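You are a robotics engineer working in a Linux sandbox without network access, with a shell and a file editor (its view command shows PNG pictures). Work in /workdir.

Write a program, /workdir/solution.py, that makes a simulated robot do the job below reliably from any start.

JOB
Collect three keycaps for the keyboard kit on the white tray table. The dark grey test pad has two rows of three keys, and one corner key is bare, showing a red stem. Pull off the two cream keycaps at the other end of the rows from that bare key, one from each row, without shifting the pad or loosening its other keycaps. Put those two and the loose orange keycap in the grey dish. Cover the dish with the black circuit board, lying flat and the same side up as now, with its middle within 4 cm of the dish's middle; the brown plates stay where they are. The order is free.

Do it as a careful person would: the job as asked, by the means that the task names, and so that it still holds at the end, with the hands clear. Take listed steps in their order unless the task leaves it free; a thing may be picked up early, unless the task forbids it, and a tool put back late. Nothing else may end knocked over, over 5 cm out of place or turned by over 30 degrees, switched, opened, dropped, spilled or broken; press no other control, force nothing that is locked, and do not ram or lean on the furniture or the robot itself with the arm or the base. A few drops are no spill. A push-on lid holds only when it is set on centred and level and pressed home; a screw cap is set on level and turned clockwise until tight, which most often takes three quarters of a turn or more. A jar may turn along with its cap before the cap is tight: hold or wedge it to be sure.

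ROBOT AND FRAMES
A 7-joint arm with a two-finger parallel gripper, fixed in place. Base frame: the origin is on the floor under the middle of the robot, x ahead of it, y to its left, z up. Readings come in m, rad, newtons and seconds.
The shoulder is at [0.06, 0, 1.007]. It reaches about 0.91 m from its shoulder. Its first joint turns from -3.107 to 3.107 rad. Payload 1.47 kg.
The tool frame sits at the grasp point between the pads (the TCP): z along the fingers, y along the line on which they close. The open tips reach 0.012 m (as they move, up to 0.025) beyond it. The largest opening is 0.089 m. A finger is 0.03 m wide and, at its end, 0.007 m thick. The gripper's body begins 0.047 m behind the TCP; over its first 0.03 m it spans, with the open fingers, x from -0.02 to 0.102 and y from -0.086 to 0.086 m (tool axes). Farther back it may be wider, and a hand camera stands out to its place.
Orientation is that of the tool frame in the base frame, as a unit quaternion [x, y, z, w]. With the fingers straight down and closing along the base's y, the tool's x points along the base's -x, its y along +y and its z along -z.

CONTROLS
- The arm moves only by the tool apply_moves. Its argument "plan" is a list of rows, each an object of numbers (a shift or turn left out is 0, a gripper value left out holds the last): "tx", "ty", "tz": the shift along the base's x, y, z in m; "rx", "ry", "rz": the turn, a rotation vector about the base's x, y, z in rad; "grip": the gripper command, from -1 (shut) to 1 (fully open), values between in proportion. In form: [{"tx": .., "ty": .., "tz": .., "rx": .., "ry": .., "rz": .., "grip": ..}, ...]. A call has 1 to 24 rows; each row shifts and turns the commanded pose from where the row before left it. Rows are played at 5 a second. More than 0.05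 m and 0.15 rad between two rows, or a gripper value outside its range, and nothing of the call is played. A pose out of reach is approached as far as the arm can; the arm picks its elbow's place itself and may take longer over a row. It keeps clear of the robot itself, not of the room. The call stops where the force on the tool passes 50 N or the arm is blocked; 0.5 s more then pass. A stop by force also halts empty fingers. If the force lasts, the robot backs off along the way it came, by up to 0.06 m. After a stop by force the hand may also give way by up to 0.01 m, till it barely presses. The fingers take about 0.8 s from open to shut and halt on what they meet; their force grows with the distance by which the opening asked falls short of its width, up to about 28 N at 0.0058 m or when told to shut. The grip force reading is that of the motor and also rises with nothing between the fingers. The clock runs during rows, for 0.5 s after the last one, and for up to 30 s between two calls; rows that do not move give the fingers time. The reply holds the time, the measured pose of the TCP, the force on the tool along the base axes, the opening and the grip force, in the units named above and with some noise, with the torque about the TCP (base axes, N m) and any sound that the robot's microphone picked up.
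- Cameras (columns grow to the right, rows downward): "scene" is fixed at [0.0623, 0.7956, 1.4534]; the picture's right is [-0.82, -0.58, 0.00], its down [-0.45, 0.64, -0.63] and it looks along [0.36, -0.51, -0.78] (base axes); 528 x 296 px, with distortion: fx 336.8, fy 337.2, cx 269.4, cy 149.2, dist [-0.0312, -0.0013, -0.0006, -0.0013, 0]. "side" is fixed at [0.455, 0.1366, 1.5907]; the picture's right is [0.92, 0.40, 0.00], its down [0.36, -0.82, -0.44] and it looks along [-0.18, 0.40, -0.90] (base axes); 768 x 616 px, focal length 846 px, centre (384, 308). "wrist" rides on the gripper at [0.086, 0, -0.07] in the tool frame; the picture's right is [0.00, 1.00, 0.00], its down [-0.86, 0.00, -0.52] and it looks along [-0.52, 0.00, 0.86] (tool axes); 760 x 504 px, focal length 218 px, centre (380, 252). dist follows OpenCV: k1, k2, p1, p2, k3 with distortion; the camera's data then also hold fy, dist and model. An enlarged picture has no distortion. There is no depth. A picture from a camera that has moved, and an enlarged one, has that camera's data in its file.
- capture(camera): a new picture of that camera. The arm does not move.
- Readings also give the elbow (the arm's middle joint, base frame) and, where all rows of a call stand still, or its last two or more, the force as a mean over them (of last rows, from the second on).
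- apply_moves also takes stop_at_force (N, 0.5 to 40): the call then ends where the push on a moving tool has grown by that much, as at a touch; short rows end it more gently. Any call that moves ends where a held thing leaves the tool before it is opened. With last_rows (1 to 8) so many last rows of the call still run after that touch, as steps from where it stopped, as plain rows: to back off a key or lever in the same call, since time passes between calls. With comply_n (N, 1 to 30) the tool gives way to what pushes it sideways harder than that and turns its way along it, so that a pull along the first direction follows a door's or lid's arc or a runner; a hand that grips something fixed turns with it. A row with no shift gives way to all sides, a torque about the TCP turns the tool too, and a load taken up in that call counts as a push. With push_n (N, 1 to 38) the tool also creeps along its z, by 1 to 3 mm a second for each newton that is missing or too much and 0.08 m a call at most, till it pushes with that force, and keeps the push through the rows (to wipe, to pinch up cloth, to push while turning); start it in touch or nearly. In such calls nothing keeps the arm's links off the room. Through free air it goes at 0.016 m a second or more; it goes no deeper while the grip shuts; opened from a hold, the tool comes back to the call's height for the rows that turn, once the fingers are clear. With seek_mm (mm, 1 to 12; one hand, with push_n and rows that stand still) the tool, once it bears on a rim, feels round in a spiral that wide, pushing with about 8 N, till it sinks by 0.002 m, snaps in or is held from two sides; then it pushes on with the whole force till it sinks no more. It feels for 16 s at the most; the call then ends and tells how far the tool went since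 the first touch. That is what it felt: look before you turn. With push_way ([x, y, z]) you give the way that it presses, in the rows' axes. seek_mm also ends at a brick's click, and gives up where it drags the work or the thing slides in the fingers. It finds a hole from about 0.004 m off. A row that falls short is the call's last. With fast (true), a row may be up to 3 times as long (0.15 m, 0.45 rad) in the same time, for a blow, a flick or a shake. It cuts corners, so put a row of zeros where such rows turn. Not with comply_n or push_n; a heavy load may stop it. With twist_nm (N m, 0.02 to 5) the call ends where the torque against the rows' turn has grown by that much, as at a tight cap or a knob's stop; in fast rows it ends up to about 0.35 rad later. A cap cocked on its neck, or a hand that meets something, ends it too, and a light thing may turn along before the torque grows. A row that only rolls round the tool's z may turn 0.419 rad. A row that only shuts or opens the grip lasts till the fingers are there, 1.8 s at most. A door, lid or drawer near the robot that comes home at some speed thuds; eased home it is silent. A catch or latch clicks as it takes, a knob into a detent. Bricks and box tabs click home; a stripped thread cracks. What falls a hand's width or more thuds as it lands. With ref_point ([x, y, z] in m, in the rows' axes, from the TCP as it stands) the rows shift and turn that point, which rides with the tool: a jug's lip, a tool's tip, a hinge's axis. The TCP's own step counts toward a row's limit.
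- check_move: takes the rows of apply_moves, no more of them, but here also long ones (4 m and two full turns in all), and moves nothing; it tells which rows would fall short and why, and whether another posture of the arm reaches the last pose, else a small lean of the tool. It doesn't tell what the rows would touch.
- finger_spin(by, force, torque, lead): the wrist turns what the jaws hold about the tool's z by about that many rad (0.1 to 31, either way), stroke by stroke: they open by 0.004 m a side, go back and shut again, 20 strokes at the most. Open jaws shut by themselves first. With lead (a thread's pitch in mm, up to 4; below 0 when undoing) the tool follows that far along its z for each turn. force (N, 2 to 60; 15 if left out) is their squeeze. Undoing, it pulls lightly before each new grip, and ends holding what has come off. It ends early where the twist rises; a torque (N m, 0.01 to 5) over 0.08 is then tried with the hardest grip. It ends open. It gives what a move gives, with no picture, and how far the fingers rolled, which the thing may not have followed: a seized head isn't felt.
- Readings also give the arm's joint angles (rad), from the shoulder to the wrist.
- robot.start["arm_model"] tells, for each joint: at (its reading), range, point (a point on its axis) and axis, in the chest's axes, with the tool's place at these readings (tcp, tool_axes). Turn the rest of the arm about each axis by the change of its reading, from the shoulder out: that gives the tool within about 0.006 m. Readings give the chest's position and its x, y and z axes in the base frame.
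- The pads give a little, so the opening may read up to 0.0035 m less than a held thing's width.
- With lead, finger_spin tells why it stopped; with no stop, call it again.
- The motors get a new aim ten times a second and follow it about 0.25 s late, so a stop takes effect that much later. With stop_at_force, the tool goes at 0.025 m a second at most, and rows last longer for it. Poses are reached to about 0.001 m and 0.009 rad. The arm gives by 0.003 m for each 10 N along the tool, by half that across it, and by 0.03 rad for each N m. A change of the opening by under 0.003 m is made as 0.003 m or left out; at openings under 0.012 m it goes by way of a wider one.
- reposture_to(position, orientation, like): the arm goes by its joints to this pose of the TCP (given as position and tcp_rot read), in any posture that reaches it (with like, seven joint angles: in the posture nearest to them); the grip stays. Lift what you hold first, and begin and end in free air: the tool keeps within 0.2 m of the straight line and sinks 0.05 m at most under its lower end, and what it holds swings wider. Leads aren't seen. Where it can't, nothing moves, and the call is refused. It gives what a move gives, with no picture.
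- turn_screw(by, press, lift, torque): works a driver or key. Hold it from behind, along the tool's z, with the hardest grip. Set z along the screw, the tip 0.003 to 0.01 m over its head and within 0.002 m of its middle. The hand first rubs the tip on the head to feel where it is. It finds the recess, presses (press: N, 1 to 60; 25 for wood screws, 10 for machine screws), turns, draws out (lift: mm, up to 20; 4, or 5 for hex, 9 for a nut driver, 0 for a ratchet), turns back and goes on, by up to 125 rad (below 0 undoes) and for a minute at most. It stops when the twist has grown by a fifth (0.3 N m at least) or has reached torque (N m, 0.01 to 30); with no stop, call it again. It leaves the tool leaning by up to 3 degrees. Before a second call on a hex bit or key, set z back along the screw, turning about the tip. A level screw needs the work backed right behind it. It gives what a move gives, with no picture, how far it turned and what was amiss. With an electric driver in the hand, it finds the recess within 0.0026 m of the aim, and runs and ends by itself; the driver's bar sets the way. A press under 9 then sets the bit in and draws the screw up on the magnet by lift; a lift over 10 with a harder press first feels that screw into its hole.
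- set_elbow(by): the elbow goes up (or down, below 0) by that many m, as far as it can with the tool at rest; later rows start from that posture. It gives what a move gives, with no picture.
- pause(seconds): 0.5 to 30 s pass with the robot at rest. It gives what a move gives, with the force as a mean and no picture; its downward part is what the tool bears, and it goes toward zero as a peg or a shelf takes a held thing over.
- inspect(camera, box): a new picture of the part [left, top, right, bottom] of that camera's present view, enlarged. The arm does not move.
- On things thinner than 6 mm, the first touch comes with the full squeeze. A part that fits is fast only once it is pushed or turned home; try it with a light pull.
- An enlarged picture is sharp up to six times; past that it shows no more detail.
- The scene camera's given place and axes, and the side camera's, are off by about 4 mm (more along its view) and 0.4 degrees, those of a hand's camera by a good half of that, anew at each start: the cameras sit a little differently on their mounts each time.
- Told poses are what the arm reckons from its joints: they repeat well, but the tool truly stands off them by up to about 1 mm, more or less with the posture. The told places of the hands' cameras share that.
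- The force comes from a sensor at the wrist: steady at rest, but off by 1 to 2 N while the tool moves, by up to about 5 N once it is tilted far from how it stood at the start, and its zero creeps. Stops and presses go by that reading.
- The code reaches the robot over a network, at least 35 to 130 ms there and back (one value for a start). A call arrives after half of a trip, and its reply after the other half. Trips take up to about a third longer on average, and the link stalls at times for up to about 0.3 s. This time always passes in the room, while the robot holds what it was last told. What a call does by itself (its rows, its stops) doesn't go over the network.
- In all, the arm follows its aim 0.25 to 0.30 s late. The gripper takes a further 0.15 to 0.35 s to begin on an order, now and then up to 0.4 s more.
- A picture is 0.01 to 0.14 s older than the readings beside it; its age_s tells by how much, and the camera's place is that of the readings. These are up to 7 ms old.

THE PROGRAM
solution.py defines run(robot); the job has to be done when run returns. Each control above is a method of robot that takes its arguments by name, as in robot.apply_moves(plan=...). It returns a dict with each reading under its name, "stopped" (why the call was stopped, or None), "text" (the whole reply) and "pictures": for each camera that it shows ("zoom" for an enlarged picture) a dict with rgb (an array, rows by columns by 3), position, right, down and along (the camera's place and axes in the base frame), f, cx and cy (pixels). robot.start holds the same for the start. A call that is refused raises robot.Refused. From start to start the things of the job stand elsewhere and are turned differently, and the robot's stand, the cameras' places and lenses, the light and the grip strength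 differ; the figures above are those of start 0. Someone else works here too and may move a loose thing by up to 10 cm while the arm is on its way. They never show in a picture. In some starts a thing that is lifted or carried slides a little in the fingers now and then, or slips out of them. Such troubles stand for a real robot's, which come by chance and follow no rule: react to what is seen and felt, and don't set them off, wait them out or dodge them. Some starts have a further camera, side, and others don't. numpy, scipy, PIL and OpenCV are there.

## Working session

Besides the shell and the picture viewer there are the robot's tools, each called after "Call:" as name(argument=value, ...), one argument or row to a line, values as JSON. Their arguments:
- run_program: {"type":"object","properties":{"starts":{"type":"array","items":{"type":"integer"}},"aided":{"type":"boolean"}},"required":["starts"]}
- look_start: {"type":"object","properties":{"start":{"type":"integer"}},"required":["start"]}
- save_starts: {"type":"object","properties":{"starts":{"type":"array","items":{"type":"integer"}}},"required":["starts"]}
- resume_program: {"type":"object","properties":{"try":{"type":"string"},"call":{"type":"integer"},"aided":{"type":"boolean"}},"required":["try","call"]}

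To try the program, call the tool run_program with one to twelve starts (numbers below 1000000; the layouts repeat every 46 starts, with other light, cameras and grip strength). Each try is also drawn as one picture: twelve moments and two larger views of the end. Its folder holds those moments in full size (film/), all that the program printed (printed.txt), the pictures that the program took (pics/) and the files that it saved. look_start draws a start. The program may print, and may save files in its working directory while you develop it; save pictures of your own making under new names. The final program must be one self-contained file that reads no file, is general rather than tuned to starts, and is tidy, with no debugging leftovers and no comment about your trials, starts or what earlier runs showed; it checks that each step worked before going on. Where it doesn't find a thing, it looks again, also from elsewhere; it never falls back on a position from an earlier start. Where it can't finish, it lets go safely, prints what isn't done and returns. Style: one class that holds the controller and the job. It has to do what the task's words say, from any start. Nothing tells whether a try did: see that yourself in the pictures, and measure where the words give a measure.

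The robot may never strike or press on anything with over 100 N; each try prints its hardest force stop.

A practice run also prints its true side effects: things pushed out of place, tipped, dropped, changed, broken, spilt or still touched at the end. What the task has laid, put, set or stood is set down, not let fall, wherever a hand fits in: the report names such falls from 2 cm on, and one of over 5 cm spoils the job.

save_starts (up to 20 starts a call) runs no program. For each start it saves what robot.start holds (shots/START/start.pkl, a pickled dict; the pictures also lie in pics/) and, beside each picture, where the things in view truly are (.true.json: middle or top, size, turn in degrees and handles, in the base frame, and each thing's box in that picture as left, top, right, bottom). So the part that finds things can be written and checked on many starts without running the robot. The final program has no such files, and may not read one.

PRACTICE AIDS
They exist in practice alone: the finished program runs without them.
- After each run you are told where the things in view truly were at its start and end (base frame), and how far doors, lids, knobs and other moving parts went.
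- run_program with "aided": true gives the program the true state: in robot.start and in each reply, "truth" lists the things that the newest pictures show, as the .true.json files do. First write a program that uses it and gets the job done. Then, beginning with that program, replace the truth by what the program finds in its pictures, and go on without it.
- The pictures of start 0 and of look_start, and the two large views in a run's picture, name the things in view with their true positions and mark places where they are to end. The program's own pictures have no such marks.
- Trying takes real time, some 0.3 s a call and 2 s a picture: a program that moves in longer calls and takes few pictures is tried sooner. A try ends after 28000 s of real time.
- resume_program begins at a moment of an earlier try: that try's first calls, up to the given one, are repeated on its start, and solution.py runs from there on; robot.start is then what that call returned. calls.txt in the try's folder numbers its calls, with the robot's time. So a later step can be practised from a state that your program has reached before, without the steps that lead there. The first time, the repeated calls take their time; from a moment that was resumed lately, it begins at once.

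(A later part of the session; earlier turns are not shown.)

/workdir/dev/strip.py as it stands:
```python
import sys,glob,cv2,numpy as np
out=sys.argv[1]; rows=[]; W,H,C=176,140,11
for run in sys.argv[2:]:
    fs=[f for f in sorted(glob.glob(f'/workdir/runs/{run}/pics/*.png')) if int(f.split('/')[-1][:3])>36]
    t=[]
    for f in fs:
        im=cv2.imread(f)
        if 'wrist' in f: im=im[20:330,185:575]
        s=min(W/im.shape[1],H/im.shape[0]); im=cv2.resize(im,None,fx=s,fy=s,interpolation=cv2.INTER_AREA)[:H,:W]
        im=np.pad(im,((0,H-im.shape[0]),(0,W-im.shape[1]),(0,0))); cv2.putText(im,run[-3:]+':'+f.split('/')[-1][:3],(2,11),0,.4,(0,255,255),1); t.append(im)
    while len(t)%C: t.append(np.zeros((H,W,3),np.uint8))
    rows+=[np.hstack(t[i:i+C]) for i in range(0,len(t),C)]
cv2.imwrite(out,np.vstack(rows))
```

View /workdir/dev/m.png

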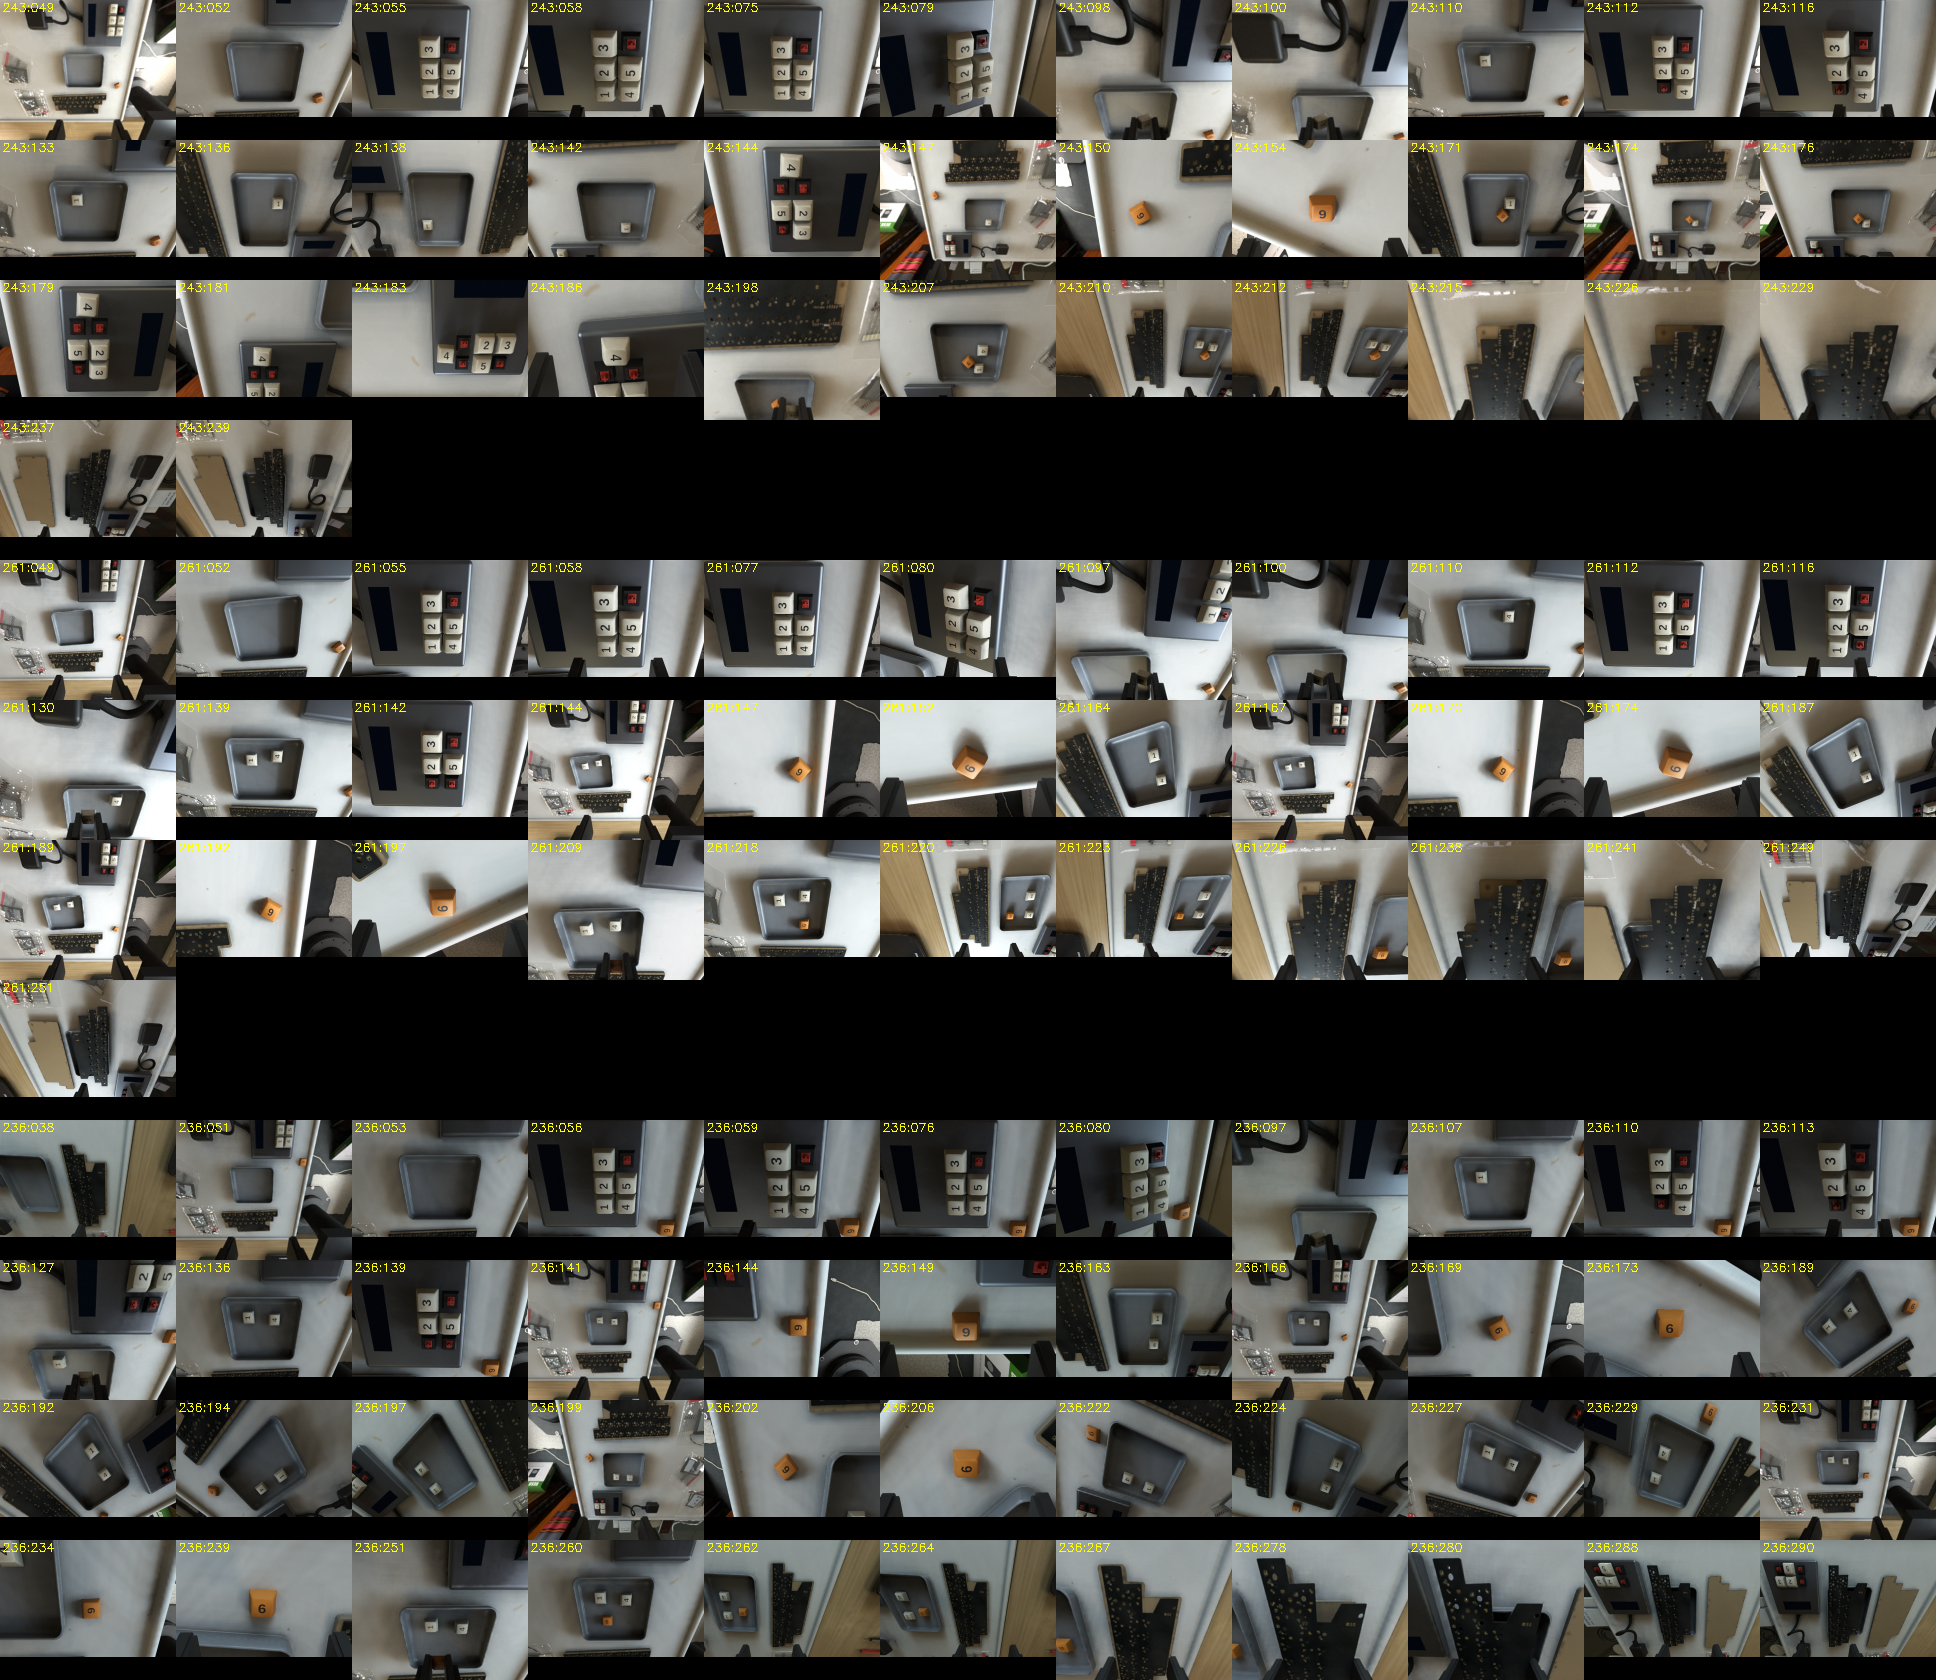

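View /workdir/dev/m2.png

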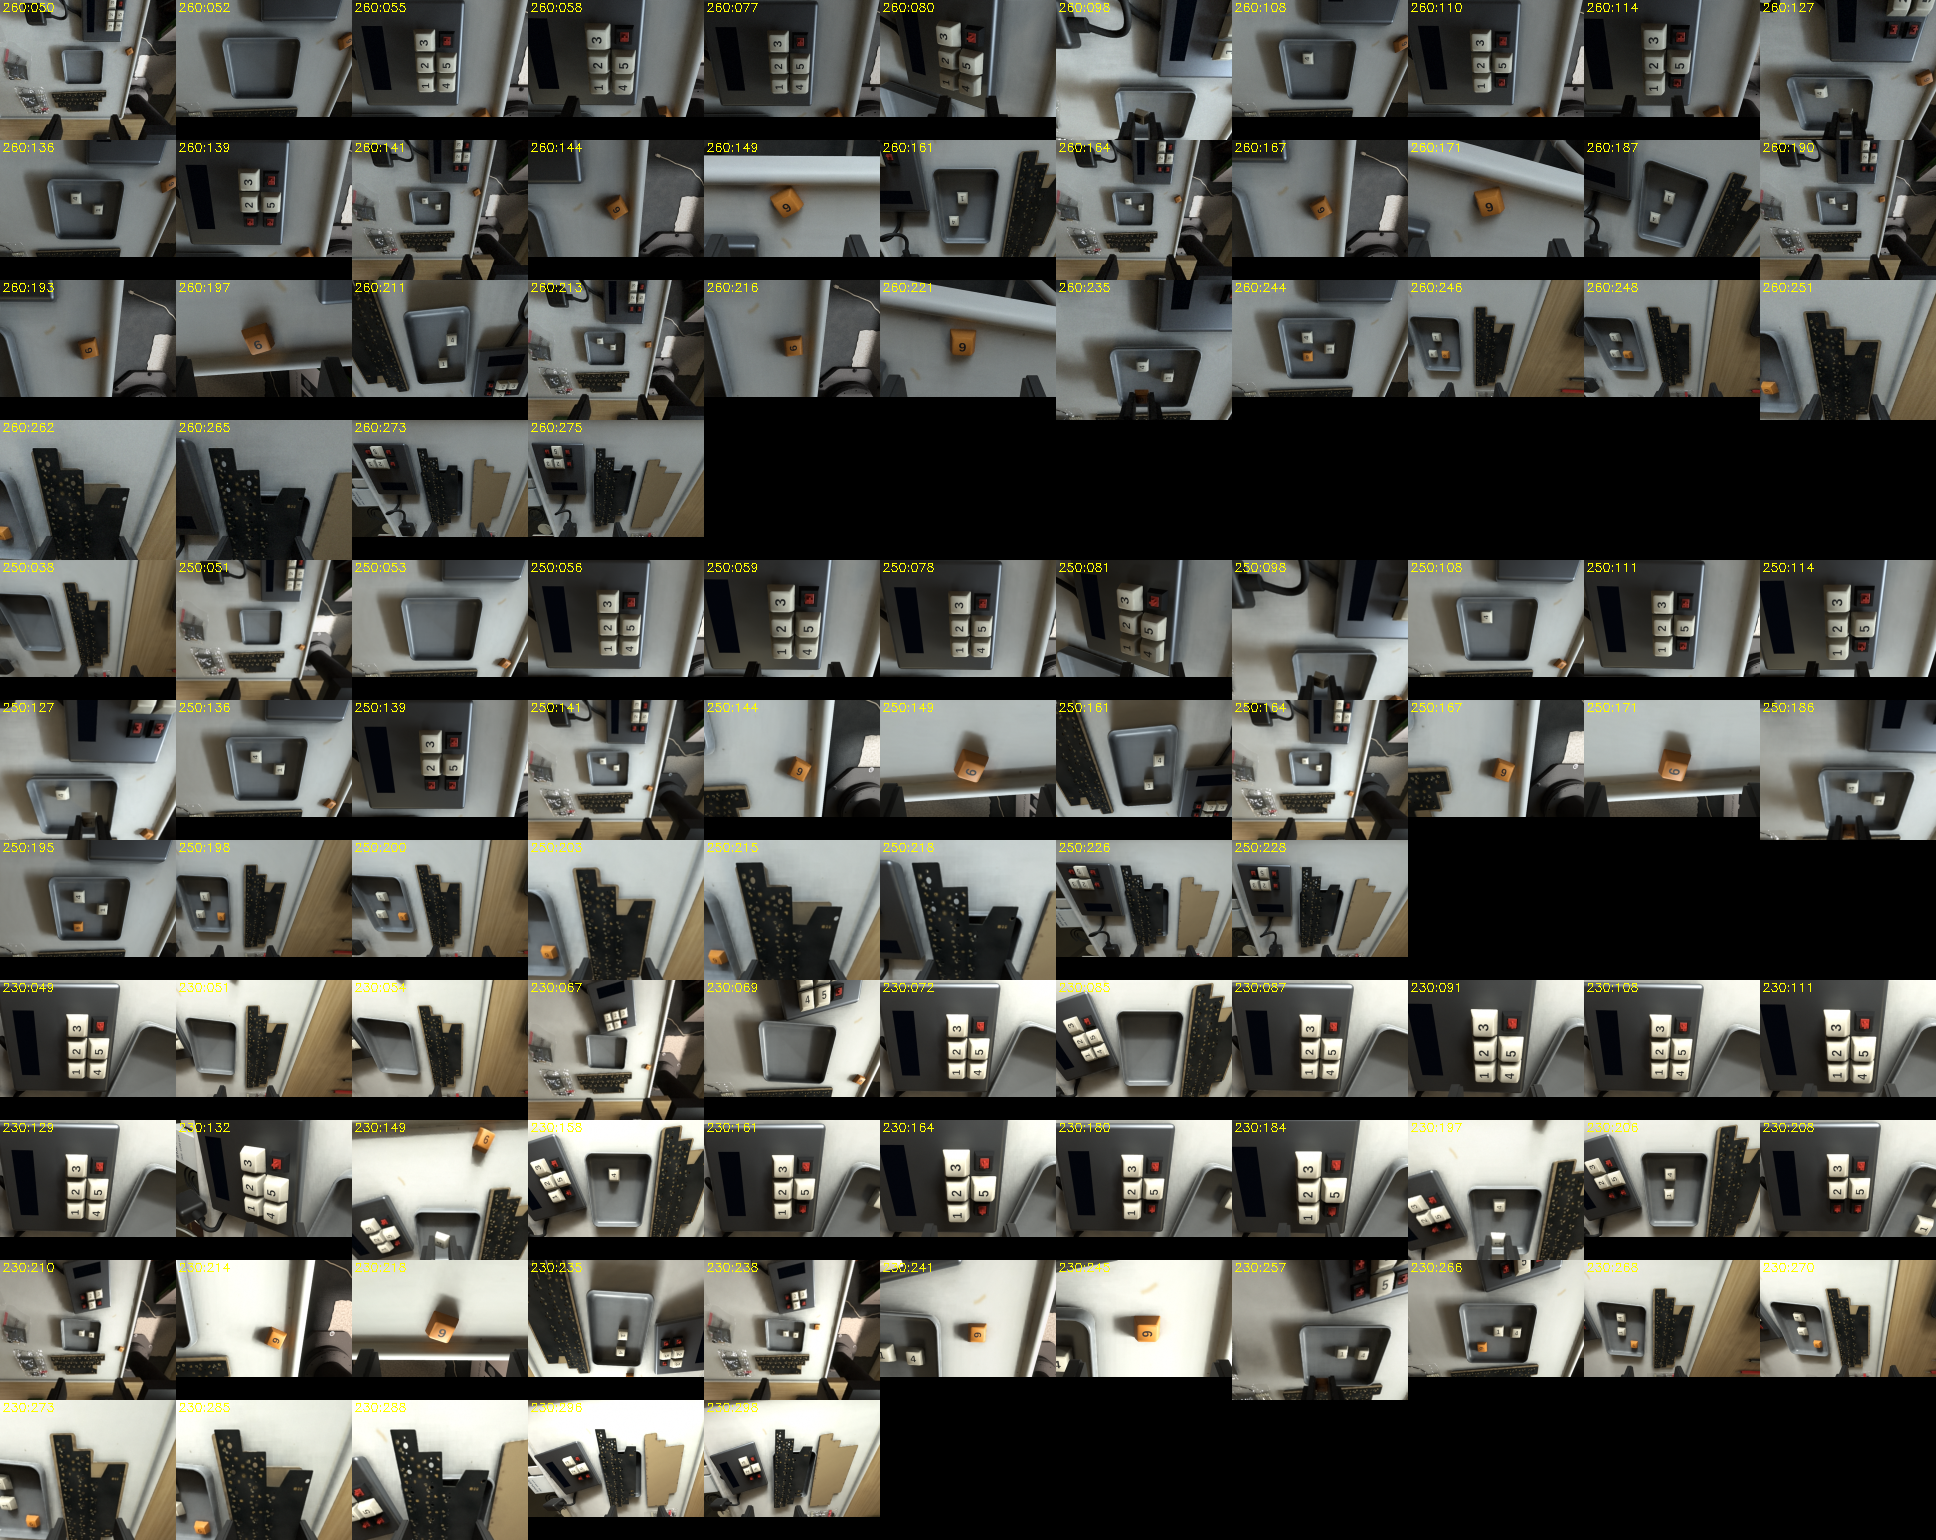

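```bash
cd /workdir; for r in runs/089_* runs/090_*; do echo -n "${r#runs/} "; ls $r/pics/*.png | sed 's/.*_\(.\)[a-z]*.png/\1/' | tr -d '\n' | sed 's/^s*//'; echo; done; python3 dev/strip.py dev/m.png 089_start224 089_start226 089_start229 089_start233 089_start235
```

```text
089_start224 wwzwzzzzzzzzwzzzzzwzzzwzzwzzzzzzwzzzwzzzwwwzz
089_start225 wwzwzzzzzzzzwzzzzzwzzzwzzwzzwzzzwwzwzz
089_start226 wwzwzzzzzzzzwzzzzzwzzzwzzwzzzwzzzwzzwzzzwwwzz
089_start227 wwzwzzzzzzzzwzzzzzwzzzwzzwzzwzzzwwwzz
089_start228 wwzwzzzzzzzzwzzzzzwzzzwzzwzzwzzzwwwzz
089_start229 wwzwzzzzzzzzwzzzzzwzzzwzzwzzzwzzwzzzwwwzz
089_start230 wwzwzzzzzwzzzzzzzzwzzzzzzzzzwzzzzzwzzwzzzwzzwzzzwwwzz
089_start231 wwzwzzzzzzzzwzzzzzwzzzwzzwzzwzzzwwwzz
089_start232 wwzwzzzzzzzzwzzzzzwzzzwzzwzzwzzzwwwzz
089_start233 wwzwzzzzzzzzwzzzzzwzzzwzzwzzwzzzwwzzwwzwzz
089_start234 wwzwzzzzzzzzwzzzzzwzzzwzzwzzwzzzwwwzz
089_start235 wwzwzzzzzzzzwzzzzzwzzzwzzwzzzwzzwzzzwwwzz
090_start236 wwzwzzzzzzzzwzzzzzwzzzwzzwzzzwzzzzzzwzzzzzzwzzwzzzwwwzz
090_start237 wwzwzzzzzzzzwzzzzzwzzzwzzwzzwzzzwwwzz
090_start238 wwzwzzzzzzzzwzzzzzwzzzwzzwzzwzzzwwwzz
090_start239 wwzwzzzzzzzzwzzzzzwzzzwwwzzwzzwzzzwwwzz
090_start240 wwzwzzzzzzzzwzzzzzwzzzwzzwzzwzzzwwwzz
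090_start241 wwzwzzzzzzzzwzzzzzwzzzwzzwzzwzzzwwwzz
090_start242 wwzwzzzzzzzzwzzzzzwzzzwzzwzzwzzzwwwzz
090_start243 wwzwzzzzzzzzwzzzzzwwzzzzzzzzwzzzwzzzzzwzzzwwwzz
090_start244 wwzwzzzzzzzzwzzzzzwzzzwzzwzzwzzzwwwzz
090_start250 wwzwzzzzzzzzwzzzzzwzzzwzzwzzzwzzwzzzwwwzz
090_start260 wwzwzzzzzzzzwzzzzzwzzzwzzwzzzwzzzwzzzwzzwzzzwwwzz
090_start261 wwzwzzzzzzzzwzzzzzwwzzzwzzwzzzwzzzwzzwzzzwwwzz
```

View /workdir/dev/m.png

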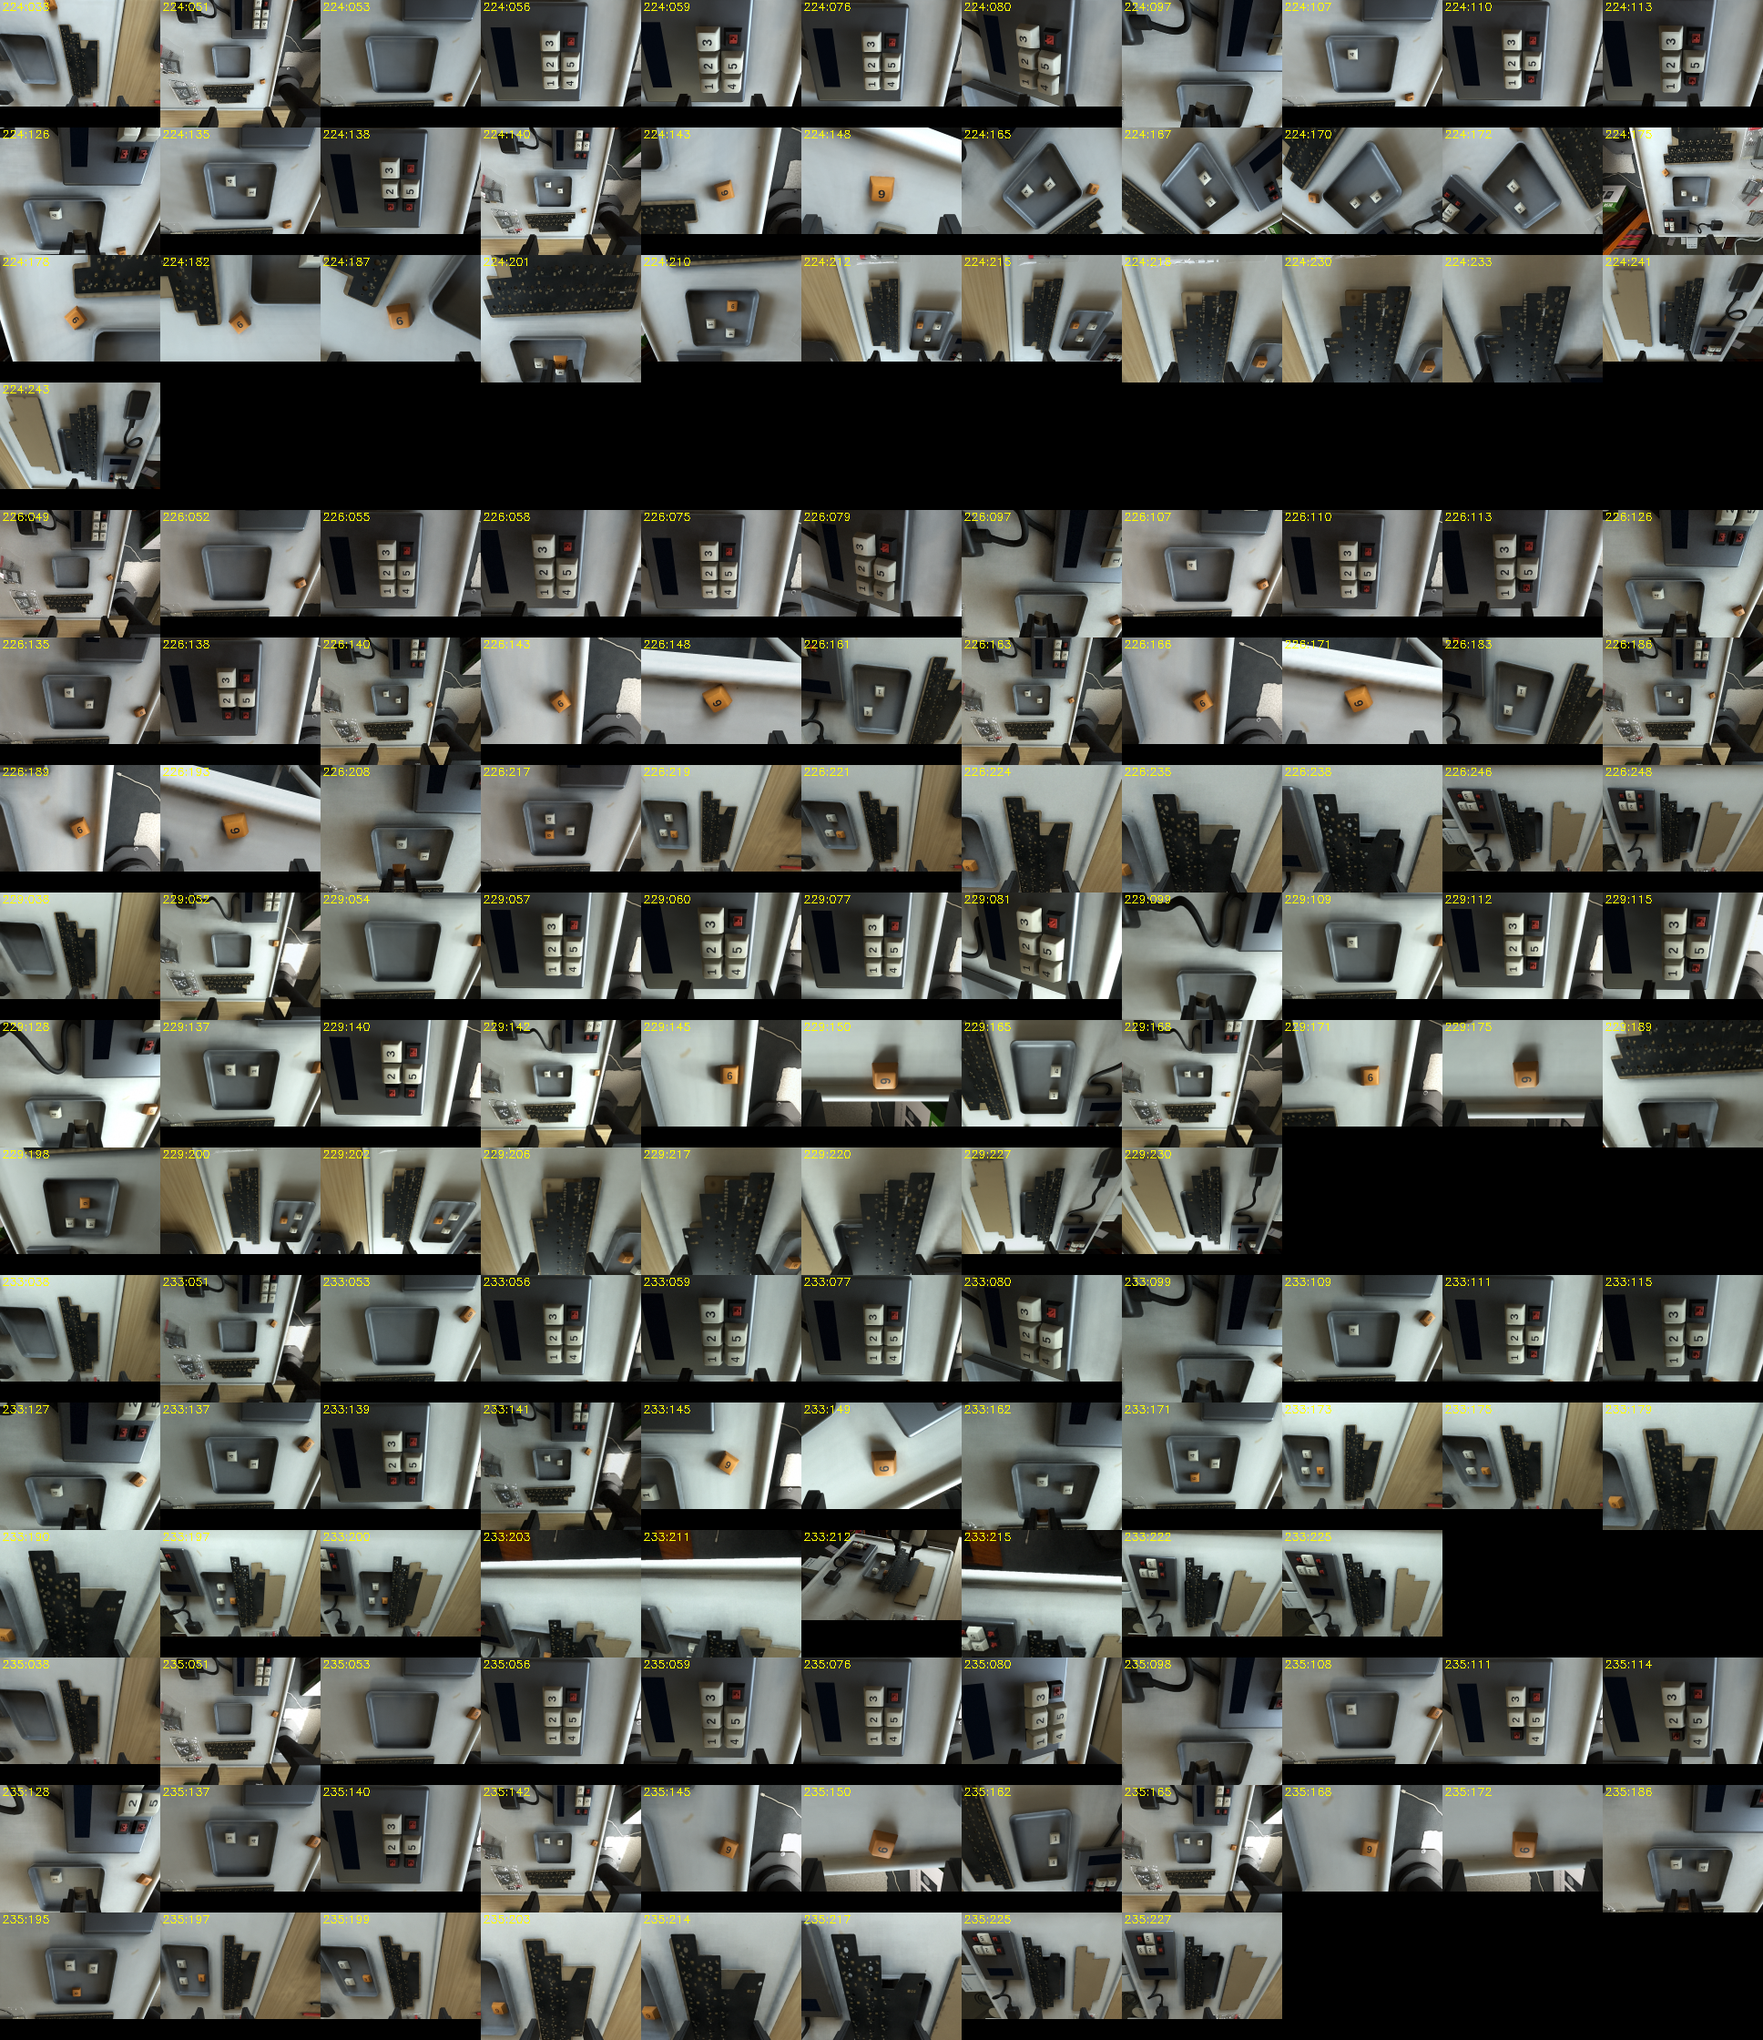

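```bash
cd /workdir && md5sum solution.py dev/sol_v15.py && python3 -c "import ast;t=ast.parse(open('solution.py').read());print([n.name for n in t.body if isinstance(n,(ast.ClassDef,ast.FunctionDef))])" && wc -l solution.py && grep -n -E "open\(|truth|pickle|imwrite|\.save\(|np\.load" solution.py; grep -n "print(" solution.py
```

```text
6b9213155105ebadf3e9f2ef4b40af69  solution.py
6b9213155105ebadf3e9f2ef4b40af69  dev/sol_v15.py
['KeycapJob', 'run']
1645 solution.py
1512:    def dish_lies_open(self):
1609:                if self.dish_lies_open() and not (self.find_dish() and self.fill_dish()):
1638:            print(f"The robot refused a call: {refusal}")
1641:        print(f"Not done: {'; '.join(name for _, name in steps)}." if steps else "Done.")
```

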